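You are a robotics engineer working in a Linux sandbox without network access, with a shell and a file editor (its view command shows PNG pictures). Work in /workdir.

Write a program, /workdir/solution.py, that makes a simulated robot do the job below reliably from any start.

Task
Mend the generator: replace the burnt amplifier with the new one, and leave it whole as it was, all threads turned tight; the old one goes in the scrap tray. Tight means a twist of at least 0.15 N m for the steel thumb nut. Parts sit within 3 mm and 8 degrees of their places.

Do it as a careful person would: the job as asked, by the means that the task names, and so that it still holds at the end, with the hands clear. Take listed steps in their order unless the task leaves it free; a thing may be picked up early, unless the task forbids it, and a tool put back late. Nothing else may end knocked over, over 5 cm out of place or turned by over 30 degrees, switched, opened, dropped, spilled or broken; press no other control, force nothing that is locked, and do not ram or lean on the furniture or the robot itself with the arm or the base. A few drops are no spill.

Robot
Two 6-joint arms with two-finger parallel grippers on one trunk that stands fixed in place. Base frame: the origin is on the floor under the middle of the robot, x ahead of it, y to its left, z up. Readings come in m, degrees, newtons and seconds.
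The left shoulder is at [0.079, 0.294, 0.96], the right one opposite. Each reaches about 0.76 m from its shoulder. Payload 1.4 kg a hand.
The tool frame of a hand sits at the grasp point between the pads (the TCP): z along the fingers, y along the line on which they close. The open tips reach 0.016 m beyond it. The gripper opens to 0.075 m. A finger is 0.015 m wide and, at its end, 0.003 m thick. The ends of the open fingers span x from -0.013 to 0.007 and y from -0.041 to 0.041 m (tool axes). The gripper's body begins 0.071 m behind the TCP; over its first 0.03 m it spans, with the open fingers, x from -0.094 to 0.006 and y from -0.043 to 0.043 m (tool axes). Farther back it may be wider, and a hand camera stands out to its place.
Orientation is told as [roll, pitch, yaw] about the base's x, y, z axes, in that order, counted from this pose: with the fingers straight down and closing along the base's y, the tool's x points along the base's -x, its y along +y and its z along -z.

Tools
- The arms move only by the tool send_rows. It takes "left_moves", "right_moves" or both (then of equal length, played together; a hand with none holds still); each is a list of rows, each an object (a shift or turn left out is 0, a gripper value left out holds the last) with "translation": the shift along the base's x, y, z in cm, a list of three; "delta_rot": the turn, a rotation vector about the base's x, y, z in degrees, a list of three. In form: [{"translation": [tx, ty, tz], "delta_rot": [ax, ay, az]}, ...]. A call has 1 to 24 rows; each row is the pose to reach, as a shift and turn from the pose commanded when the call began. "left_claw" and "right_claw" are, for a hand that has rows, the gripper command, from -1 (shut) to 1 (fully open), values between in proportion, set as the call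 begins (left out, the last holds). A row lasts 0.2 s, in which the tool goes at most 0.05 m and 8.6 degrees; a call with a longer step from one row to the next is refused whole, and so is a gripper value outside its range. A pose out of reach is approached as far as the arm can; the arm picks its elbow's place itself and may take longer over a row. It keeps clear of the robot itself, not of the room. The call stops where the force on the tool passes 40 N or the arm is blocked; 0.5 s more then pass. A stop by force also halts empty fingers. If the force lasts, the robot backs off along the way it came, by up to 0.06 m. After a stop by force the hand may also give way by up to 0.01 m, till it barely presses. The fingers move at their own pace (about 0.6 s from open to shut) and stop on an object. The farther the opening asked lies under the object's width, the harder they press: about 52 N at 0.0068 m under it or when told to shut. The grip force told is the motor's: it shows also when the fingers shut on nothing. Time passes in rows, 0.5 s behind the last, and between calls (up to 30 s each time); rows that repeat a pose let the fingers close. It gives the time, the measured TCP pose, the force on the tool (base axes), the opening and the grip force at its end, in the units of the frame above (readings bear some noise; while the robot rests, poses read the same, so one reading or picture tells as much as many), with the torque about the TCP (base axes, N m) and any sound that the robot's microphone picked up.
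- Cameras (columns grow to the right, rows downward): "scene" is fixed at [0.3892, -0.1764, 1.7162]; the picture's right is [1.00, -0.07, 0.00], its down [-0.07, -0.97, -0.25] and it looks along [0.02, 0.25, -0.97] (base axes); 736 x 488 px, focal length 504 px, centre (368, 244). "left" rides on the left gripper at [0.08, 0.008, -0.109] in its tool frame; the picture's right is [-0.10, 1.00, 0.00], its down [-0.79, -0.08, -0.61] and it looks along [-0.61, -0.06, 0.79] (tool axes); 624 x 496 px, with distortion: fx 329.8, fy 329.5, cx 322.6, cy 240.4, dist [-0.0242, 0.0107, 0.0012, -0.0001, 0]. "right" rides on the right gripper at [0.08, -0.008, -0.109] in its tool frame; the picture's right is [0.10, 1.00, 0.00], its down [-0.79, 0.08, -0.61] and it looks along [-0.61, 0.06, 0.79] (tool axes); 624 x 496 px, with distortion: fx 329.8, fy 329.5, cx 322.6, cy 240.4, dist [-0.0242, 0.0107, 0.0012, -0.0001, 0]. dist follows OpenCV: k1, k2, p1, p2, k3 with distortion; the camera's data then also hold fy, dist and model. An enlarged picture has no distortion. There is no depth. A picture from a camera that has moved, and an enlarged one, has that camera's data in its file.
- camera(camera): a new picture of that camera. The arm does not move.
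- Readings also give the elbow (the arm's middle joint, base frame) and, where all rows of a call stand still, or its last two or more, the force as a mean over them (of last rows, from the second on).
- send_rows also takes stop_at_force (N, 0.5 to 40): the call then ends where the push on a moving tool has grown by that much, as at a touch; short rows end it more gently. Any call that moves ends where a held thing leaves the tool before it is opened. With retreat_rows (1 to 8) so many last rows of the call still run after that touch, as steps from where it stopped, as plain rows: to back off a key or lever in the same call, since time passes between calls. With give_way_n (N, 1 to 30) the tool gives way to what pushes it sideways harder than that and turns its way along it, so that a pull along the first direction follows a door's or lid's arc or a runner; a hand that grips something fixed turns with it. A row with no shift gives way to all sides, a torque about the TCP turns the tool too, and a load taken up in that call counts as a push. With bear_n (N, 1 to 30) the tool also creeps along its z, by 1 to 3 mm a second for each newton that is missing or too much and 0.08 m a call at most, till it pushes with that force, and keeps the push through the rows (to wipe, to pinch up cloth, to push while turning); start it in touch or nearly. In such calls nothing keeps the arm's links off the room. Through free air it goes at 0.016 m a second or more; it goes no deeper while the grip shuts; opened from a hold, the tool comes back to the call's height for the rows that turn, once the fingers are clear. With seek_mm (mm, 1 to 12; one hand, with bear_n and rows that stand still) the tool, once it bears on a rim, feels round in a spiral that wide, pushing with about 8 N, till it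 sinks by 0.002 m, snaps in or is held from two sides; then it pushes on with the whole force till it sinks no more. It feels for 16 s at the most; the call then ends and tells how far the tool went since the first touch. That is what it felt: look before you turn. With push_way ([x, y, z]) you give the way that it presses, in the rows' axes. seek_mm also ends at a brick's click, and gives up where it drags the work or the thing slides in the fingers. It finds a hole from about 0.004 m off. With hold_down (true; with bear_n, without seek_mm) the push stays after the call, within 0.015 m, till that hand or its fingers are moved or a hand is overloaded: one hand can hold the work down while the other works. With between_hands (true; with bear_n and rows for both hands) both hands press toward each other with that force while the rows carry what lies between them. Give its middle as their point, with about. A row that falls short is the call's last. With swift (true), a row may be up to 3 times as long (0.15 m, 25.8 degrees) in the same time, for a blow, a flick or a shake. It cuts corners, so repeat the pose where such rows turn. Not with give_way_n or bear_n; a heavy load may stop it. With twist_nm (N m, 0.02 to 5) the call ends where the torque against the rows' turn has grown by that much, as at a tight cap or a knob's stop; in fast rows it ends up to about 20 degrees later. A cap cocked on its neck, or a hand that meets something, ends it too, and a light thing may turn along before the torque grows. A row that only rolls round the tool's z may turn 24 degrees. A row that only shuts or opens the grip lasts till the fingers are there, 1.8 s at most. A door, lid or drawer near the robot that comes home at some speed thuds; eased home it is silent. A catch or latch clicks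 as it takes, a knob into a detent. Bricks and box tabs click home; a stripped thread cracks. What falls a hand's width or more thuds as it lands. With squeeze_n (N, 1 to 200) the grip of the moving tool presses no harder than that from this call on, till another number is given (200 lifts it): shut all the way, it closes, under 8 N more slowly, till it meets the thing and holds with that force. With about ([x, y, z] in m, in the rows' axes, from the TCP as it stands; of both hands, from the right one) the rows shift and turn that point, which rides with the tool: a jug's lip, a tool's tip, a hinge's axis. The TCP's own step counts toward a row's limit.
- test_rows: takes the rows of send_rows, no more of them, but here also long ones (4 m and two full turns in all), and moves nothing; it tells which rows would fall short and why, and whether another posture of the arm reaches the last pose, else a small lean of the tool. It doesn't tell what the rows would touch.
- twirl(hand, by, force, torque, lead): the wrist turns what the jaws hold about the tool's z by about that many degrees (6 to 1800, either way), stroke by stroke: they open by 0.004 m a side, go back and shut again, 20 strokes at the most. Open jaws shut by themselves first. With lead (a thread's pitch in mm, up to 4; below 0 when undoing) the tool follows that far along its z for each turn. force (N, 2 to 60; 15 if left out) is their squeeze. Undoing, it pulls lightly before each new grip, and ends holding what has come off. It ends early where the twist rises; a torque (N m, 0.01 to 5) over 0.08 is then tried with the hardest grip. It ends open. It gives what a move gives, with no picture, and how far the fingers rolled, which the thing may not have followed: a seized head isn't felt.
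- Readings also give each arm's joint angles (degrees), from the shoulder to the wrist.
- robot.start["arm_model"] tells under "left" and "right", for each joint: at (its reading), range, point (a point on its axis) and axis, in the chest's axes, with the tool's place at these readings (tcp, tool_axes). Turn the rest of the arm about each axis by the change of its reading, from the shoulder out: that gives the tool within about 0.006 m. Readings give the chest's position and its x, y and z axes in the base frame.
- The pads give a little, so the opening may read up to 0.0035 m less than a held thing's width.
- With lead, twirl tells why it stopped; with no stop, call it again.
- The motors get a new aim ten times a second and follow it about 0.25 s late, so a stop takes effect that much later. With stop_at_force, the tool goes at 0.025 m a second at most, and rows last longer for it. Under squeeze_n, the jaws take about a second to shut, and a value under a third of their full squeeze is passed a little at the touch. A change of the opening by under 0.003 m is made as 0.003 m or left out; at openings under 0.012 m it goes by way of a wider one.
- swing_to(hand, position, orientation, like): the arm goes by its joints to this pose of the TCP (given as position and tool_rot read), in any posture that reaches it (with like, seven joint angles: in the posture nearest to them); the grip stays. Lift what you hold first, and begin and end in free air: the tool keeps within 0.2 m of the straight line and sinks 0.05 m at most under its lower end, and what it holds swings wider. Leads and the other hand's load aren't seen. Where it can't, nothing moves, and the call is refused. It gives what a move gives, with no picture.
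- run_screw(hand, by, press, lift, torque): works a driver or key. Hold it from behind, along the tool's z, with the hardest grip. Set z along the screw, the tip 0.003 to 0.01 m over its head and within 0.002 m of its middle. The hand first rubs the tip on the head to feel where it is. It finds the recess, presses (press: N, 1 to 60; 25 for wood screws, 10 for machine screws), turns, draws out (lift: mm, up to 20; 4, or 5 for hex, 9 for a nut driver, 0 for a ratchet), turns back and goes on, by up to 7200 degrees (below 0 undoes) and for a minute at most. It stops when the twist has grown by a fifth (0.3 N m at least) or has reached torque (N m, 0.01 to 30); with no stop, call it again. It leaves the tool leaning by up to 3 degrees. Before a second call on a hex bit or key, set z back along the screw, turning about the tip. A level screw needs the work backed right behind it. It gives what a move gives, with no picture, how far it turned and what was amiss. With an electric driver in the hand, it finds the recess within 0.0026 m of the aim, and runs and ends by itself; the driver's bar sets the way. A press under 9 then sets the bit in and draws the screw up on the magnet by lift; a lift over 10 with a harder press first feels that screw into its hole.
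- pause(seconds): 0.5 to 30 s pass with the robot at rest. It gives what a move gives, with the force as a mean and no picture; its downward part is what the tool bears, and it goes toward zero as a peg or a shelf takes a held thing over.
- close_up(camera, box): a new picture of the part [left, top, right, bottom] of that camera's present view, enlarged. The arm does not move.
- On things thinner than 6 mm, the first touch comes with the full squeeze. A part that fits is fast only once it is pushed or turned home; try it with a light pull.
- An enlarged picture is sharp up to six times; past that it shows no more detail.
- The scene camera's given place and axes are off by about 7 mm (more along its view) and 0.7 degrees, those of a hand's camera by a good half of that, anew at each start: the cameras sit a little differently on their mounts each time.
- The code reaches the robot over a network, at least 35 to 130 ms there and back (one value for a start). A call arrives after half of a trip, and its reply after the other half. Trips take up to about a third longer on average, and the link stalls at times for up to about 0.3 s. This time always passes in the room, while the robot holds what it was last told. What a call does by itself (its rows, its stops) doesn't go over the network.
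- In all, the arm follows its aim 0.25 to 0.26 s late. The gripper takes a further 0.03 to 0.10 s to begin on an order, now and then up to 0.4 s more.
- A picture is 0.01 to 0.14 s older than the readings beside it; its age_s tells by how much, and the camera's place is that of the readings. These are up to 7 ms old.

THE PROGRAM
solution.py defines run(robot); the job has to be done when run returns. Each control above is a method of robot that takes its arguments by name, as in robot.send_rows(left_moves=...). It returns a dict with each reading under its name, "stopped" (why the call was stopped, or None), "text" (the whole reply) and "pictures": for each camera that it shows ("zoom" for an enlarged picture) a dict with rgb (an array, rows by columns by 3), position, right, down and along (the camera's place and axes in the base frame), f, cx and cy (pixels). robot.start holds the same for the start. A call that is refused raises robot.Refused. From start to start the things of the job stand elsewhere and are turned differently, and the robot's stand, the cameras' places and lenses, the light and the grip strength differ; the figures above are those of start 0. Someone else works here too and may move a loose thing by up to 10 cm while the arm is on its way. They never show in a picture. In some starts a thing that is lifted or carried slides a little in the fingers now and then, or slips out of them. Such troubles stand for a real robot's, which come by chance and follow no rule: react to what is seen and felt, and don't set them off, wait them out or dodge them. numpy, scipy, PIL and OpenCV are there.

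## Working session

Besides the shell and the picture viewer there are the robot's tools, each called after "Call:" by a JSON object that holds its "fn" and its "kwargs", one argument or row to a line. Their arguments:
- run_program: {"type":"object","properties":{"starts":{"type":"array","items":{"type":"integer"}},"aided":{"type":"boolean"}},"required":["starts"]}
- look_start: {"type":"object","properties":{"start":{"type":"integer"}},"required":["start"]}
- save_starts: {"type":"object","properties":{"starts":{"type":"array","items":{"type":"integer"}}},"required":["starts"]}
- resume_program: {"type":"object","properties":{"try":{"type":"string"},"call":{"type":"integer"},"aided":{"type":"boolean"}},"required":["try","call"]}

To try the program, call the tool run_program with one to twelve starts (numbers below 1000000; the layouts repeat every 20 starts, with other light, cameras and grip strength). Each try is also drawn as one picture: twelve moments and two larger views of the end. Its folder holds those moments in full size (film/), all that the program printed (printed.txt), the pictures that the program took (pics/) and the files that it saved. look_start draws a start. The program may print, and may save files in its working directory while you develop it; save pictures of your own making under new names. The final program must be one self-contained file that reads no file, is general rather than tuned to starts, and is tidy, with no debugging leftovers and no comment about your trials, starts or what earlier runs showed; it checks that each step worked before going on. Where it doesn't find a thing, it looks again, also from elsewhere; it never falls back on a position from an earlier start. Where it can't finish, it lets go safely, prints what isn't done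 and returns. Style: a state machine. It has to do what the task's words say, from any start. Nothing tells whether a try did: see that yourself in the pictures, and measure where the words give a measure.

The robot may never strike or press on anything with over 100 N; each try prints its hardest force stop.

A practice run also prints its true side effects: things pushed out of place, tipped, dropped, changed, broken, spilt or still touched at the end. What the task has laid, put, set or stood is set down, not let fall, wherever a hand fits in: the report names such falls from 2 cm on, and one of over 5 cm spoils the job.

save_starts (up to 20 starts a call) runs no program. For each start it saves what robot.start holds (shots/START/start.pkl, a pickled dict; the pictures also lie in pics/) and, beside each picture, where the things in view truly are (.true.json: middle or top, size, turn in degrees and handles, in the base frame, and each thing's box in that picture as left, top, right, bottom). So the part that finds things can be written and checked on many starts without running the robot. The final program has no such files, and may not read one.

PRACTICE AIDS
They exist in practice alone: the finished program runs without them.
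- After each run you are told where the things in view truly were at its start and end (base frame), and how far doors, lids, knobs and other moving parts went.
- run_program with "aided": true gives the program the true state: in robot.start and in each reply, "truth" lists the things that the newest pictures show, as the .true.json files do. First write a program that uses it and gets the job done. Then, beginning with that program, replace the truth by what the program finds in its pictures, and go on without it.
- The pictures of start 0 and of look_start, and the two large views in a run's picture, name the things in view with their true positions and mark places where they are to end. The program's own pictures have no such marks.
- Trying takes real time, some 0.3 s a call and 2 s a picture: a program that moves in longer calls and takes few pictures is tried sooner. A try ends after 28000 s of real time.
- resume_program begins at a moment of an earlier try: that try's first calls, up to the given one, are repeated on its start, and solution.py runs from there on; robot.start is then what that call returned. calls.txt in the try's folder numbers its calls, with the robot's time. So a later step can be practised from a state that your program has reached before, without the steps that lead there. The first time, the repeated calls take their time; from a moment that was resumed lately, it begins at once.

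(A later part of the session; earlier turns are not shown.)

```bash
cd /workdir && ls && ls src dev runs && cat dev/mk.sh && cat src/a_geometry.py src/b_shapes.py
```

```text
__pycache__
dev
pics
runs
shots
solution.py
src
start0
view
dev:
base.py
c1.py
c2.py
c3.py
c4.py
c5.py
cal1.pkl
cal2.pkl
e1.py
e10.py
e2.py
e3.py
e4.py
e5.py
e6.py
e7.py
e8.py
e9.py
env.py
f1.py
f2.py
f3.py
g1.py
g2.py
g3.py
g4.py
hook.py
inside.pkl
lib0.py
mk.sh
mont.py
t1.py
t2.py
t3.py
t4.py
t5.py
vis.py
x1.py
x2.py
x3.py
x5.py

runs:
002_start13
003_start0
004_start0
004_start15
004_start18
005_start5
006_start5
007_start3
007_start5
008_start5
008_start7
009_start5
010_start1
010_start14
010_start4
010_start9
011_start15
012_start15
013_start15
014_start15
015_start14
015_start16
015_start2
015_start5
016_start15

src:
a_geometry.py
b_shapes.py
c_vision.py
d_arm.py
e_bench.py
#!/bin/sh
cd /workdir; cat src/[a-z]_*.py > solution.py; if [ -n "$1" ]; then cat dev/hook.py "$@" >> solution.py; fi; python3 -m py_compile solution.py
"""Mends the tone generator: opens it, swaps the burnt amplifier for the new one and closes it.

Lengths are in mm, angles in degrees, poses are 4 x 4 matrices. The world frame has the axes of
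the robot's base and z = 0 on the work mat. The origin of a thing is the middle of its underside.
"""
from dataclasses import dataclass
from typing import Callable

import cv2
import numpy as np
from scipy.spatial.transform import Rotation

MAT_LEVEL = 746.0           # nominal height of the bench; the hand cameras measure the true one
TRAVEL_HEIGHT = 105.0       # of the grasp point: hand and load pass over everything on the mat
TIP = 16.0                  # the fingertips reach this far beyond the grasp point
UP = np.array([0.0, 0.0, 1.0])
FINGERS_DOWN = np.diag([-1.0, 1.0, -1.0])


class Trouble(Exception):
    """A step did not work out and may be tried again."""


# ---------------------------------------------------------------------------------- geometry

def turn(vector):
    """Rotation matrices of rotation vectors."""
    vector = np.asarray(vector, float)
    axes = Rotation.from_rotvec(vector.reshape(-1, 3), degrees=True).as_matrix()
    return axes.reshape(vector.shape[:-1] + (3, 3))


def turn_of(axes):
    """Rotation vectors of rotation matrices."""
    vector = Rotation.from_matrix(axes.reshape(-1, 3, 3)).as_rotvec(degrees=True)
    return vector.reshape(axes.shape[:-1])


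def frame(place=(0, 0, 0), axes=np.eye(3)):
    place, axes = np.asarray(place, float), np.asarray(axes, float)
    pose = np.zeros(np.broadcast_shapes(place.shape[:-1], axes.shape[:-2]) + (4, 4))
    pose[..., :3, :3], pose[..., :3, 3], pose[..., 3, 3] = axes, place, 1
    return pose


def square_axes(columns):
    u, _, v = np.linalg.svd(np.column_stack(columns))
    return u @ v


def level(place, yaw=0.0):
    return frame(place, turn(np.multiply.outer(yaw, UP)))


def hand_down(place, yaw=0.0):
    return level(place, yaw) @ frame(axes=FINGERS_DOWN)


def raised(pose, by):
    return frame(np.multiply.outer(by, UP)) @ pose


def yaw_of(pose):
    """Turn about the vertical, for a level thing as for a hand that points down."""
    return np.degrees(np.arctan2(-pose[..., 0, 1], pose[..., 1, 1]))


def nudge(change):
    """The pose made of three shifts and a rotation vector."""
    return frame(change[..., :3], turn(change[..., 3:]))


def gap(to, start):
    """Shift and rotation vector, in world axes, from one pose to another."""
    axes = to[..., :3, :3] @ np.swapaxes(start[..., :3, :3], -1, -2)
    return np.concatenate([to[..., :3, 3] - start[..., :3, 3], turn_of(axes)], -1)


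def moved(pose, change):
    return frame(pose[..., :3, 3] + change[..., :3], turn(change[..., 3:]) @ pose[..., :3, :3])


def carry(pose, points):
    """Points given in the frame of a pose, in the frame that the pose is given in."""
    return np.asarray(points, float) @ np.swapaxes(pose[..., :3, :3], -1, -2) + pose[..., None, :3, 3]


def box_corners(size):
    return np.array([[x / 2, y / 2, z] for z in (0, 1)
                     for x, y in ((-1, -1), (1, -1), (1, 1), (-1, 1))]) * size


invert = np.linalg.inv
length = np.linalg.norm


# ------------------------------------------------------------------------------------ shapes
# An edge is a row of point, outward normal, tangent and the mix of red, green and blue that
# falls when the edge is crossed outwards (zeros: any change of colour).

TEAL, YELLOW, RED, ORANGE = (-1, .6, .4), (.5, .5, -1), (1, -1, 0), (1, 0, -1)
LIGHT, DARK, ANY = (1 / 3,) * 3, (-1 / 3,) * 3, (0, 0, 0)

KNOB_SEATS = [(-30, -28, 40), (30, -28, 40)]
NUT_SEATS = [(-58, 28, 39), (58, 28, 39)]
COVER_SEAT = (0, 0, 36)
AMPLIFIER_SEAT = (0, 16, 12.8)
BOSS = (0, 13)              # the speaker on the cover, by which the cover is held


def edge_rows(points, normals, tangents, colour):
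    return np.hstack(np.broadcast_arrays(points, normals, tangents, np.array(colour, float)))


def line(start, end, normal, colour, count):
    run = np.subtract(end, start, dtype=float)
    points = start + np.outer((np.arange(count) + .5) / count, run)
    return edge_rows(points, np.array(normal, float), run / length(run), colour)


def ring(centre, radius, colour, count):
    angle = np.arange(count) * 2 * np.pi / count
    normals = np.column_stack([np.cos(angle), np.sin(angle), 0 * angle])
    return edge_rows(centre + radius * normals, normals, np.cross(UP, normals), colour)


def rectangle(sides, top, colour, spacing, corner=0.0, eye=None, foot=None):
    """Four edges. With an eye, the outline of a box: the walls that face it end at the foot."""
    rows = []
    for normal in np.array([[1, 0, 0], [0, 1, 0], [-1, 0, 0], [0, -1, 0]]):
        out = abs(normal[:2]) @ sides / 2
        half = sum(sides) / 2 - out - corner
        middle = normal * out + UP * (foot if eye is not None and eye @ normal > out else top)
        along = np.cross(UP, normal) * half
        rows.append(line(middle - along, middle + along, normal, colour, int(2 * half / spacing) + 1))
    return np.vstack(rows)


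def facing(rows, eye):
    return rows[((eye - rows[:, :3]) * rows[:, 3:6]).sum(1) > 0]


def placed(outline, place, eye):
    rows = outline(eye - place)
    rows[:, :3] += place
    return rows


def knob_outline(eye):
    return ring((0, 0, 16.3), 8.1, YELLOW, 24)


def nut_outline(eye):
    return np.vstack([ring((0, 0, 14), 12.25, ANY, 50), ring((0, 0, 14), 2.8, DARK, 12)])


def cover_outline(eye):
    return rectangle((150, 104), 3, TEAL, 4, corner=4, eye=eye, foot=1.2)


def case_outline(eye):
    return np.vstack([rectangle((150, 104), 36, LIGHT, 5, corner=6),
                      rectangle((144, 98), 36, DARK, 5, corner=3)])


def amplifier_outline(eye, board=RED):
    rows = [line((x + .76 * s, -11, 21), (x + .76 * s, 11, 21), (s, 0, 0), LIGHT, 4)
            for x in np.linspace(-11.23, 11.23, 7) for s in (-1, 1)]
    low = np.vstack([rectangle((40, 26), 9.2, board, 2, corner=2)]
                    + [ring((x, 0, 17.2), 3.18, ANY, 16) for x in (-16, 16)])
    sight = (eye - low[:, :3]) / (eye[2] - low[:, 2:3])
    behind_sink = [abs(low[:, :2] + sight[:, :2] * share * (21 - low[:, 2:3])).max(1) < 12.5
                   for share in (.3, .6, 1)]
    return np.vstack(rows + [low[~np.any(behind_sink, 0)]])


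def tray_outline(eye):
    return rectangle((96, 86), 24, ORANGE, 4, corner=8, eye=eye, foot=0)


def finger_outline(opening):
    rows = []
    for s in (-1, 1):
        tip, heel, blade, outer_tip, knuckle, root = np.array([
            [5.57, 0, 16], [-5.45, 0, 16], [-24.38, 0, -7.4], [6.23, 2.54, 16], [7.2, 6.86, -12.5],
            [7.2, 24.04, -53.4]]) * (1, s, 1) + (0, s * opening / 2, 0)
        for a, b, normal, count, margin in (
                (tip, heel, (0, -s, 0), 10, .1), (heel, blade, (0, -s, 0), 16, .06),
                (outer_tip, knuckle, (0, s, 0), 20, .08), (knuckle, root, (0, s, 0), 16, .13),
                (tip, outer_tip, UP, 4, .25)):
            rows.append(line(a + margin * (b - a), b - margin * (b - a), normal, DARK, count))
    return np.vstack(rows)


def hand_solids(opening):
    """Corners of convex pieces that hold the two fingers and the gripper's body (tool frame)."""
    blade = np.array([[6, 0, 16], [6, 3, 16], [-6, 0, 16], [-6, 3, 16], [7, 7, -12], [7, 0, -12],
                      [-25, 0, -7], [-25, 6, -7]])
    root = np.array([[7, 7, -12], [7, 0, -12], [-25, 0, -7], [-25, 6, -7], [7, 25, -53], [7, 0, -70],
                     [7, 25, -70], [-50, 0, -43], [-50, 20, -43]])
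    body = np.array([[x, y, z] for x in (-94, 8) for y in (-58, 58) for z in (-60, -95)])
    return [(piece + (0, opening / 2, 0)) * (1, s, 1) for piece in (blade, root) for s in (-1, 1)] + [body]


@dataclass
class Kind:
    """How one kind of thing looks and is held."""
    size: tuple
    outline: Callable       # eye -> edges, for the exact pose
    patches: np.ndarray     # edges whose two sides are compared in the coarse search
    span: float             # the distance of these two sides from the edge
    period: float           # the turn after which it looks the same
    hold: tuple = (0, 0, 0)     # where the grasp point goes
    width: float = 0.0          # between the fingers
    reach: float = 3.0          # how far from a guess its edges are looked for
    rough: float = 0.25         # how far its true edges may lie from the outline


AMPLIFIER_ENDS = [line((20 * s, -10, 9), (20 * s, 10, 9), (s, 0, 0), RED, 4) for s in (-1, 1)]
AMPLIFIER_ENDS += [line((14 * s, 13 * t, 9), (19 * s, 13 * t, 9), (0, t, 0), RED, 2)
                   for s in (-1, 1) for t in (-1, 1)]
AMPLIFIER_ENDS += [line((12.5 * s, 6 * t, 9), (12.5 * s, 12 * t, 9), (-s, 0, 0), RED, 1)
                   for s in (-1, 1) for t in (-1, 1)]

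KNOB = Kind((22, 22, 16.3), knob_outline, ring((0, 0, 16.3), 8.1, YELLOW, 12), 3, 0, (0, 0, 19), 20.5)
NUT = Kind((25, 25, 14), nut_outline, ring((0, 0, 14), 12.3, ANY, 16), 2, 0, (0, 0, 19), 23.8, rough=0.5)
COVER = Kind((150, 104, 17), cover_outline,
             np.vstack([rectangle((150, 104), 3, TEAL, 14, corner=8),
                        ring((*BOSS, 17), 21, np.negative(TEAL), 16)]), 7, 360, (*BOSS, 22), 46.8)
CASE = Kind((150, 104, 57), case_outline,
            np.vstack([rectangle(sides, 36, DARK, 12) for sides in ((144, 98), (139, 93))]), 4, 180)
NEW_AMPLIFIER = Kind((40, 26, 21), amplifier_outline, np.vstack(AMPLIFIER_ENDS), 3, 180, (0, 0, 26.5), 24, 1.5)
BURNT_AMPLIFIER = Kind((40, 26, 21), lambda eye: amplifier_outline(eye, DARK),
                       rectangle((42, 28), 10, DARK, 6), 5, 180, (0, 0, 26.5), 24, 1.5)
TRAY = Kind((96, 86, 24), tray_outline, rectangle((96, 86), 12, ORANGE, 12, corner=8), 10, 180)
```

```bash
cd /workdir && cat src/c_vision.py src/e_bench.py
```

```text
# ------------------------------------------------------------------------------------ vision

class Picture:
    """A picture, the pose of its camera and the pixels that the hand hides."""

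    def __init__(self, data):
        self.image = cv2.GaussianBlur(np.asarray(data["rgb"], np.float32), (0, 0), 0.7)
        self.size = np.array(self.image.shape[1::-1])
        self.focal = np.array([data["f"], data.get("fy", data["f"])])
        self.centre = np.array([data["cx"], data["cy"]]) - 0.5
        self.distortion = data.get("dist", np.zeros(5))
        self.pose = frame(1000 * np.array(data["position"]) - MAT_LEVEL * UP,
                          square_axes([data["right"], data["down"], data["along"]]))
        self.hidden = np.zeros(self.image.shape[:2], np.uint8)

    def pixels(self, points):
        """Where points of the world lie in the picture."""
        local = (points - self.pose[:3, 3]) @ self.pose[:3, :3]
        x, y = np.moveaxis(local[..., :2] / np.maximum(local[..., 2:], 1), -1, 0)
        k1, k2, p1, p2, k3 = self.distortion
        r2 = np.minimum(x * x + y * y, 2.5)
        scale = 1 + r2 * (k1 + r2 * (k2 + r2 * k3))
        bent = np.stack([x * scale + 2 * p1 * x * y + p2 * (r2 + 2 * x * x),
                         y * scale + p1 * (r2 + 2 * y * y) + 2 * p2 * x * y], -1)
        return np.clip(bent * self.focal + self.centre, -2e4, 2e4)

    def box_round(self, points, margin):
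        """The part of the picture, in its own proportions, that holds the points."""
        pixels = self.pixels(points)
        low, high = pixels.min(0) - margin, pixels.max(0) + margin
        half = self.size / 2 * np.clip(((high - low) / self.size).max(), 1 / 6, 1)
        middle = np.clip((low + high) / 2, half, self.size - half)
        return [int(round(v)) for v in (*(middle - half), *(middle + half))]

    def hide(self, solid):
        hull = cv2.convexHull(np.round(self.pixels(solid)).astype(np.int32))
        cv2.fillConvexPoly(self.hidden, hull, 1)
        cv2.polylines(self.hidden, [hull], True, 1, 5)

    def shows(self, pixels):
        inside = ((pixels > 3) & (pixels < self.size - 4)).all(-1)
        column, row = np.moveaxis(np.clip(np.round(pixels).astype(int), 0, self.size - 1), -1, 0)
        return inside & (self.hidden[row, column] == 0)

    def colours(self, pixels):
        x, y = np.moveaxis(pixels.astype(np.float32), -1, 0)
        return cv2.remap(self.image, x, y, cv2.INTER_LINEAR, borderMode=cv2.BORDER_REPLICATE)

    def squarely(self, points):
        """Logarithms of the colours at a grid of points; NaN where they are not in view."""
        pixels = self.pixels(points)
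        return np.where(self.shows(pixels)[..., None], np.log(self.colours(pixels) + 6), np.nan)


def grid(cells, step):
    """Level points round the origin, indexed by y and x."""
    offsets = np.arange(-cells, cells + 1) * float(step)
    return np.stack([*np.meshgrid(offsets, offsets), np.zeros((len(offsets),) * 2)], -1)


def search(picture, patches, span, around, radius, yaws, allowed=None):
    """Slides and turns a shape in the plane of a pose; gives the best score and the pose for it."""
    step = span / 2
    cells = int(radius / step)
    border = int((length(patches[:, :2], axis=1).max() + span) / step) + 2
    planes = {z: picture.squarely(carry(around, grid(cells + border, step) + z * UP)) for z in set(patches[:, 2])}
    layers = {key: planes[key[0]] @ np.float32(key[1:]) if any(key[1:]) else planes[key[0]]
              for key in {(row[2], *row[9:]) for row in patches}}
    places = grid(cells, step)
    barred = 0 if allowed is None else 2.0 * ~allowed(carry(around, places))
    best = (-np.inf, around)
    for yaw in yaws:
        sides = [np.round((patches[:, :3] + s * span * patches[:, 3:6]) @ turn(yaw * UP).T / step)
                 .astype(int)[:, :2] + border for s in (-1, 1)]
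        total = np.zeros(places.shape[:2], np.float32)
        for row, *pair in zip(patches, *sides):
            inner, outer = (layers[(row[2], *row[9:])][y:y + len(places), x:x + len(places)] for x, y in pair)
            contrast = inner - outer if row[9:].any() else length(inner - outer, axis=2)
            total += np.nan_to_num(np.tanh(2.5 * contrast), copy=False)
        total = total / len(patches) - barred
        cell = np.unravel_index(total.argmax(), total.shape)
        if total[cell] > best[0]:
            best = (total[cell], around @ level(places[cell], yaw))
    return best


def trace_edges(picture, pose, edges, reach):
    """For each edge of a shape: the best match across it, that direction, and whether one was found."""
    pixels, ahead, outside = (picture.pixels(carry(pose, edges[:, :3] + 0.1 * way))
                              for way in (0, edges[:, 6:9], edges[:, 3:6]))
    along = (ahead - pixels) / (length(ahead - pixels, axis=1, keepdims=True) + 1e-9)
    across = along[:, ::-1] * (1, -1)
    across *= np.sign((across * (outside - pixels)).sum(1, keepdims=True))
    offsets = np.arange(-reach - 2, reach + 2.01, 0.5)
    samples = pixels[:, None] + offsets[:, None] * across[:, None]
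    profile = sum(picture.colours(samples + side * along[:, None]) for side in (-1.5, 0, 1.5)) / 3
    fall, offsets = profile[:, :-4] - profile[:, 4:], offsets[2:-2]
    strength = np.where(edges[:, 9:].any(1)[:, None], (fall * edges[:, None, 9:]).sum(2),
                        length(fall, axis=2) / 1.7)
    peak = (strength >= np.roll(strength, 1, 1)) & (strength > np.roll(strength, -1, 1))
    merit = (peak * strength * np.exp(-0.5 * (offsets / reach) ** 2))[:, 2:-2]
    best, each = merit.argmax(1) + 2, np.arange(len(edges))
    before, top, after = (strength[each, best + k] for k in (-2, 0, 2))
    offset = offsets[best] + np.clip(0.5 * (before - after) / np.minimum(before - 2 * top + after, -1e-6), -1, 1)
    matches = pixels + offset[:, None] * across
    return matches, across, (merit.max(1) > 4) & picture.shows(matches)


@dataclass
class Fit:
    pose: np.ndarray
    matched: float          # share of the edges in view that lie on an edge of the picture
    seen: float             # share of the edges that are in view

    @property
    def good(self):
        return self.matched > 0.55 and self.seen > 0.25


def fit(picture, outline, guess, reach, doubt, rough=0.25):
    """Fits a shape to the picture's edges.

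    reach: how far (mm) its edges may lie from the guess. doubt: how far each of the three shifts
    and three turns, in the shape's own axes, is expected to be off.
    """
    scale = picture.focal[0] / length(picture.pose[:3, 3] - guess[:3, 3])
    grain = max(1.0, rough * scale)
    prior = np.diag(1 / np.square(np.array(doubt, float)))
    change, pose = np.zeros(6), guess
    trials = np.vstack([np.zeros(6), 1e-3 * np.eye(6)])
    for span in np.geomspace(max(reach * scale, 2 * grain), 2 * grain, 6):
        edges = outline(carry(invert(pose), picture.pose[None, :3, 3])[0])
        matches, across, found = trace_edges(picture, pose, edges, span)
        for sharpness in (2, 3, 4, 5):
            pixels = picture.pixels(carry(guess @ nudge(change + trials), edges[:, :3]))
            misses = ((pixels - matches) * across).sum(2)
            slopes = (misses[1:] - misses[0]) / 1e-3
            weights = found / (1 + (misses[0] / max(0.6 * grain, span / sharpness)) ** 2) ** 2 / grain ** 2
            change = change - np.linalg.solve((slopes * weights) @ slopes.T + prior,
                                              slopes @ (weights * misses[0]) + prior @ change)
        pose = guess @ nudge(change)
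    in_view = picture.shows(pixels[0])
    return Fit(pose, (found & in_view & (abs(misses[0]) < grain)).sum() / max(in_view.sum(), 1), in_view.mean())


# ------------------------------------------------------------------------------------- bench

@dataclass(eq=False)
class Thing:
    name: str
    kind: Kind
    seat: tuple = None          # its place in the generator
    fitted: bool = False
    pose: np.ndarray = None     # in the world, while it lies loose
    grip: np.ndarray = None     # in the tool frame, while it is held


class Bench:
    """What is known of the things on the bench, and the looking that keeps it true."""

    CELL, CELLS = 4.0, 120      # of the map round the generator

    def __init__(self, robot, arms):
        self.robot, self.arms = robot, arms
        self.case = Thing("generator", CASE)
        self.cover = Thing("cover", COVER, COVER_SEAT, True)
        self.knobs = [Thing(f"{name} knob", KNOB, seat, True) for name, seat in zip(("pitch", "volume"), KNOB_SEATS)]
        self.nuts = [Thing(f"{name} nut", NUT, seat, True) for name, seat in zip(("left", "right"), NUT_SEATS)]
        self.burnt = Thing("burnt amplifier", BURNT_AMPLIFIER, AMPLIFIER_SEAT, True)
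        self.new = Thing("new amplifier", NEW_AMPLIFIER, AMPLIFIER_SEAT)
        self.tray = Thing("scrap tray", TRAY)
        self.things = [self.case, self.cover, *self.knobs, *self.nuts, self.burnt, self.new, self.tray]
        self.origin = None
        self.bare = np.zeros((2 * self.CELLS + 1,) * 2, bool)

    def seat_of(self, thing):
        return self.case.pose @ frame(thing.seat)

    # ---- the generator, which also tells each arm where its hand is

    def generator_outline(self, eye):
        if not self.cover.fitted:
            return case_outline(eye)
        return np.vstack([placed(thing.kind.outline, thing.seat, eye)
                          for thing in (self.cover, *self.knobs, *self.nuts) if thing.fitted])

    def search_generator(self, picture, around, radius, yaws):
        kind = COVER if self.cover.fitted else CASE
        patches = kind.patches.copy()
        if self.cover.fitted:
            patches[:, :3] += COVER_SEAT
        return search(picture, patches, kind.span, around, radius, yaws)

    def view(self, arm, around=None):
        picture = arm.picture(around)
        if arm.held is not None:
            picture.hide(carry(arm.pose @ arm.held.grip, box_corners(arm.held.kind.size)))
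        return picture

    def sight(self, arm):
        """Looks at the generator from the hand, and corrects the hand's pose by it."""
        picture = self.view(arm)
        found = fit(picture, self.generator_outline, self.case.pose, 5, [3, 3, 3, 1, 1, 1])
        if arm.looks < 2 or not found.good:
            _, guess = self.search_generator(picture, self.case.pose, 140, range(-30, 31, 3))
            found = fit(picture, self.generator_outline, guess, 10, [15, 15, 20, 5, 5, 5])
            if not found.good:
                raise Trouble("the generator is not where it was")
            if arm.looks >= 3:
                self.case.pose = level(found.pose[:3, 3] * (1, 1, 0), yaw_of(found.pose))
        correction = self.case.pose @ invert(found.pose)
        arm.learn(correction @ arm.pose)
        picture.pose = correction @ picture.pose
        return picture

    def vantage(self, arm, point, height, swing):
        """A pose of the hand from which its camera looks outwards at a point."""
        out = point[:2] - arm.foot
        place = arm.foot + out / length(out) * np.clip(length(out) - 10, 200, 400)
        return hand_down((*place, height), np.degrees(np.arctan2(out[1], out[0])) + swing)

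    def acquaint(self, arm):
        """Three views of the generator, which pin down the arm's offsets."""
        for height, swing in ((160, 0), (135, 45), (135, -45))[arm.looks:]:
            arm.travel(self.vantage(arm, self.case.pose[:3, 3], height, swing), opening=70)
            picture = self.sight(arm)
            self.chart(picture)

    def scene(self, box=None):
        if box is None:
            return Picture(self.robot.camera(camera="scene")["pictures"]["scene"])
        return Picture(self.robot.close_up(camera="scene", box=box)["pictures"]["zoom"])

    def rest(self, arm):
        """Takes an arm back and to its own side, out of the way and out of the scene's view."""
        side = np.sign(arm.foot[1])
        pose = hand_down((*(arm.foot + (130, 150 * side)), 205), 49 * side)
        if length(arm.pose[:3, 3] - pose[:3, 3]) > 40:
            arm.travel(pose)

    # ---- loose and held things

    def match(self, picture, kind, guess, doubt):
        """Fits a thing. An amplifier's fins repeat, so its neighbouring positions are tried too."""
        starts = (0, -2, 2, -4, 4) if kind.period == 180 and kind.width else (0,)
        fits = [fit(picture, kind.outline, guess @ frame((x, 0, 0)), kind.reach, doubt, kind.rough) for x in starts]
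        return max(fits, key=lambda found: found.matched)

    def locate(self, arm, thing, radius):
        """Measures a loose thing that lies within the radius of its last known place."""
        kind, guess = thing.kind, thing.pose
        picture = self.view(arm)
        yaws = np.arange(-kind.period / 2, kind.period / 2, 6) if kind.period else [0]
        guess = search(picture, kind.patches, kind.span, guess, radius, yaws)[1]
        picture = self.view(arm, carry(guess, box_corners(kind.size)))
        found = self.match(picture, kind, guess, [5, 5, 3, .7, .7, 6 if kind.period else .01])
        if found.good:
            thing.pose = level(found.pose[:3, 3], yaw_of(found.pose))
        return found.good

    def regard(self, arm):
        """Measures how the held thing sits in the fingers."""
        kind, guess = arm.held.kind, arm.pose @ arm.held.grip
        picture = arm.picture(carry(guess, box_corners(np.add(kind.size, (12, 12, 0)))))
        doubt = [3, 3, 3, 2, 2, 2 if kind.period else .01]
        found = self.match(picture, kind, guess, doubt)
        if not found.good:
            guess = search(picture, kind.patches, kind.span, guess, 15, [0])[1]
            found = self.match(picture, kind, guess, np.multiply(doubt, 3))
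        if found.good:
            arm.held.grip = invert(arm.pose) @ found.pose
        return found.good
```

```bash
cd /workdir && cat src/d_arm.py
```

```text
# --------------------------------------------------------------------------------------- arm

class Arm:
    """One soft arm, with a model of where its hand truly is that its camera keeps up to date."""

    JOINTS = [0, 1, 3, 4, 5, 6]
    FRICTION = np.array([.3, .9, -.75, .55, .45, .5])       # the lag at which each joint sticks
    STIFFNESS = np.radians([80, 80, 80, 10, 10, 10])        # N m for a degree
    # Offsets of the joints, of the arm's foot and of the tool: first doubt, and drift per look.
    DOUBT = np.array([1, 1, 1, 3, 2, 2, 12, 12, 12, .6, .6, 1.5, 2, 1, 3, .3, .3, .3])
    DRIFT = np.array([.03] * 6 + [.3, .3, .1, .01, .01, .03] + [0] * 6)

    def __init__(self, robot, side):
        self.robot, self.side = robot, side
        start, model = robot.start, robot.start["arm_model"][side]
        chest = frame(1000 * np.array(start["chest position"]) - MAT_LEVEL * UP, square_axes(start["chest axes"]))
        self.pivots = carry(chest, 1000 * np.array(model["point"])[self.JOINTS])
        axes = np.array(model["axis"])[self.JOINTS] @ chest[:3, :3].T
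        self.axes = axes / length(axes, axis=1, keepdims=True)
        self.zero = np.array(model["at"])[self.JOINTS]
        self.tool = chest @ frame(1000 * np.array(model["tcp"]), square_axes(model["tool_axes"]))
        self.limits = np.array(model["range"])[self.JOINTS].T
        self.foot = self.pivots[0, :2]
        self.take_reading(start)
        self.command = self.read                    # as the robot counts it
        self.sag = np.zeros(6)                      # of the reading from the command
        self.nominal_mount = invert(self.read) @ Picture(start["pictures"][side]).pose
        self.mount_error = None
        self.offsets = np.zeros(18)
        self.covariance = np.diag(self.DOUBT ** 2)
        self.remainder = np.eye(4)                  # what the offsets left of the last look
        self.looks = 0
        self.held = None

    def take_reading(self, reply):
        value = lambda name: np.array(reply[f"{self.side}_{name}"], float)
        axes = Rotation.from_euler("xyz", value("tool_rot"), degrees=True).as_matrix() @ FINGERS_DOWN
        self.read = frame(1000 * value("position") - MAT_LEVEL * UP, axes)
        self.joints = value("joint angles")[self.JOINTS]
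        self.opening = 1000 * float(value("opening"))
        self.force, self.torque = value("contact_force"), value("moment")

    # ---- kinematics, for any number of postures at once

    def chain(self, joints):
        """The tool's pose, and its change (shift, turn) for a degree of each joint."""
        link, pivots, axes = np.eye(4), [], []
        for k, (pivot, axis) in enumerate(zip(self.pivots, self.axes)):
            spin = turn((joints[..., k, None] - self.zero[k]) * axis)
            link = link @ frame(pivot - spin @ pivot, spin)
            pivots.append(link[..., :3, :3] @ pivot + link[..., :3, 3])
            axes.append(link[..., :3, :3] @ axis)
        tool, pivots, axes = link @ self.tool, np.stack(pivots, -2), np.stack(axes, -2)
        return tool, np.concatenate([np.radians(np.cross(axes, tool[..., None, :3, 3] - pivots)), axes], -1)

    def posture(self, poses):
        """Joint angles for poses, and how far each is from the end of the arm's range."""
        out = poses[..., :2, 3] - self.foot
        bearing = np.degrees(np.arctan2(out[..., 1], out[..., 0]))
        roll = (yaw_of(poses) - bearing + 180) % 360 - 180
        joints = np.stack(np.broadcast_arrays(bearing * self.axes[0, 2], 45.0, 85.0, 45.0, 90.0,
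                                              roll * np.sign(self.axes[5, 2])), -1)
        weight = np.array([1, 1, 1, 3, 3, 3])
        for _ in range(14):
            tool, slopes = self.chain(joints)
            slopes, miss = slopes * weight, gap(poses, tool) * weight
            step = np.linalg.solve(slopes @ np.swapaxes(slopes, -1, -2) + 0.01 * np.eye(6),
                                   slopes @ miss[..., None])[..., 0]
            joints = joints + step * 25 / np.maximum(abs(step).max(-1, keepdims=True), 25)
            joints[..., 2] = np.maximum(joints[..., 2], 10)
        room = np.minimum(joints - self.limits[0], self.limits[1] - joints) - (0, 0, 22, 0, 0, 0)
        return joints, np.where(length(miss, axis=-1) < 1, room.min(-1), -90)

    def truly(self, read, joints, offsets):
        slopes = self.chain(joints + offsets[..., :6] / 2)[1]
        bent = moved(read, (offsets[..., None, :6] @ slopes)[..., 0, :])
        return nudge(offsets[..., 6:12]) @ bent @ nudge(offsets[..., 12:])

    @property
    def pose(self):
        """Where the hand truly is."""
        return self.remainder @ self.truly(self.read, self.joints, self.offsets)

    def reading_at(self, poses):
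        """What the arm reads when the hand truly is at the poses."""
        read = poses
        for _ in range(3):
            joints = self.posture(read)[0]
            read = read @ invert(self.remainder @ self.truly(read, joints, self.offsets)) @ poses
        return read

    def room(self, poses):
        return self.posture(self.reading_at(poses))[1]

    def learn(self, seen):
        """Takes in a pose of the hand that its camera measured (an iterated Kalman step)."""
        covariance, before = self.covariance + np.diag(self.DRIFT ** 2), self.offsets
        noise = np.diag(np.square([.8, .8, .8, .25, .25, .25]))
        trials = np.vstack([np.zeros(18), 1e-3 * np.eye(18)])
        for _ in range(3):
            misses = gap(self.truly(self.read, self.joints, self.offsets + trials), seen)
            slopes = (misses[1:] - misses[0]).T / 1e-3
            gain = covariance @ slopes.T @ invert(slopes @ covariance @ slopes.T + noise)
            self.offsets = before + gain @ (slopes @ (self.offsets - before) - misses[0])
        self.covariance = covariance - gain @ slopes @ covariance
        self.remainder = seen @ invert(self.truly(self.read, self.joints, self.offsets))
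        self.looks += 1

    # ---- camera

    def picture(self, around=None):
        """A picture from the hand's camera; with points of the world, an enlarged one of these."""
        if around is None:
            picture = Picture(self.robot.camera(camera=self.side)["pictures"][self.side])
            self.read = picture.pose @ invert(self.nominal_mount)
            self.whole_view = picture
        else:
            self.whole_view.pose = self.pose @ self.mount_error @ self.nominal_mount
            box = self.whole_view.box_round(around, 12)
            picture = Picture(self.robot.close_up(camera=self.side, box=box)["pictures"]["zoom"])
        picture.pose = invert(self.read) @ picture.pose
        if self.mount_error is None:
            fingers = fit(picture, lambda eye: finger_outline(self.opening), np.eye(4), 9, [10] * 3 + [.25] * 3)
            if not fingers.good:
                raise Trouble(f"the {self.side} camera does not show the fingers clearly")
            self.mount_error = invert(fingers.pose)
        picture.pose = self.pose @ self.mount_error @ picture.pose
        for solid in hand_solids(self.opening):
            picture.hide(carry(self.pose, solid))
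        return picture

    # ---- motion

    def send(self, commands, opening=None, **options):
        for first in range(0, len(commands), 24):
            part = np.array(commands[first:first + 24])
            rows = [{"translation": list(row[:3] / 10), "delta_rot": list(row[3:])}
                    for row in gap(part, self.command)]
            call = {f"{self.side}_moves": rows, **options}
            if opening is not None and first == 0:
                call[f"{self.side}_claw"] = float(np.clip(opening / 37.5 - 1, -1, 1))
            reply = self.robot.send_rows(**call)
            self.take_reading(reply)
            self.command = part[-1]
            if reply["stopped"]:
                self.command = self.read
                raise Trouble(f"the {self.side} arm stopped: {reply['stopped']}")

    def aim(self, poses):
        return moved(self.reading_at(poses), self.sag)

    def straight(self, start, end, step, angle=8.0):
        change = gap(end, start)
        count = int(max(length(change[:3]) / step, length(change[3:]) / angle)) + 1
        return list(moved(start, np.outer(np.arange(1, count + 1) / count, change)))

    def shaken(self, commands, amounts):
        """Commands with a to and fro in each joint that frees it from its friction."""
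        swing = self.FRICTION @ self.chain(self.posture(commands[-1])[0])[1]
        return list(moved(np.array(commands), np.outer(amounts, swing)))

    def ending(self, command, calm):
        amounts = (0, 2, -1.8, 1.6, -1.4, 1.2, -1, .7, 0) if calm else (0,)
        return self.shaken([command] * len(amounts), amounts)

    def go(self, pose, step=35.0, calm=False, opening=None):
        """Straight to a pose."""
        rows = self.straight(self.command, self.aim(pose), step)
        self.send(rows + self.ending(rows[-1], calm), opening)

    def travel(self, pose, calm=False, opening=None):
        """Up to a safe height, across by the joints, and straight down to a pose."""
        rows, goal = [self.command], self.aim(pose)
        if self.pose[2, 3] < TRAVEL_HEIGHT - 5:
            rows += self.straight(self.command, raised(self.command, TRAVEL_HEIGHT - self.pose[2, 3]), 25)
        ends = np.array([rows[-1], self.aim(raised(pose, max(TRAVEL_HEIGHT - pose[2, 3], 0)))])
        joints = self.posture(ends)[0]
        path = self.chain(np.linspace(*joints, 201))[0]
        path = moved(path, np.linspace(*gap(ends, path[[0, -1]]), 201))
        steps = gap(path[1:], path[:-1])
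        effort = np.cumsum(np.maximum(length(steps[:, :3], axis=1) / 36, length(steps[:, 3:], axis=1) / 7.6))
        rows += list(path[1:][np.searchsorted(effort, np.linspace(0, effort[-1], int(effort[-1]) + 2)[1:])])
        rows += [rows[-1]] + self.straight(rows[-1], goal, 25)
        self.send(rows[1:] + self.ending(goal, calm), opening)

    def give(self, pose, force):
        """By how much a command has to lie beyond a pose for the hand to push down with that force."""
        slopes = self.chain(self.posture(pose)[0])[1]
        return (-force * np.degrees(slopes[:, 2]) / 1000 / self.STIFFNESS) @ slopes

    def ease(self, pose, step=2.0, force=None):
        """Slowly and exactly to a pose close by.

        With a force the hand is meant to bear on something there. In free air the miss corrects
        later aims.
        """
        read = self.reading_at(pose)
        goal = moved(read, self.sag + self.give(read, force or 0))
        rows = self.straight(self.command, goal, step, 3)
        fading = [-1.6, 1.45, -1.3, 1.15, -1, .85, -.6, 0]
        amounts = [1.6 * (-1) ** k for k in range(len(rows))][::-1] + fading
        self.send(self.shaken(rows + rows[-1:] * len(fading), amounts))
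        if force is None:
            self.sag += np.clip(gap(read, self.read), -8, 8) * (.5, .5, .4, .4, .4, .4)
        return pose[:3, 3] - self.pose[:3, 3]

    def settle(self, pose, within=1.0, tries=3):
        for _ in range(tries):
            if length(self.ease(pose, 3) * (1, 1, .6)) < within:
                break

    def grip(self, opening):
        self.send([self.command], opening)

    def roll(self, pose, by, step, rise=0.0, wait=0, calm=False, opening=None):
        """Turns the hand about the vertical through its grasp point, from the given pose."""
        shares = np.linspace(0, 1, int(np.ceil(abs(by) / step)) + 1)[1:]
        poses = moved(pose, np.outer(shares, (0, 0, rise, 0, 0, by)))
        rows = list(self.aim(poses))
        amounts = (0, 1.8, -1.6, 1.3, -.9, 0) if calm else (0,)
        rows = [self.command] * wait + rows + self.shaken(rows[-1:] * len(amounts), amounts)
        self.send(rows, opening, swift=True)
        return poses[-1]
```

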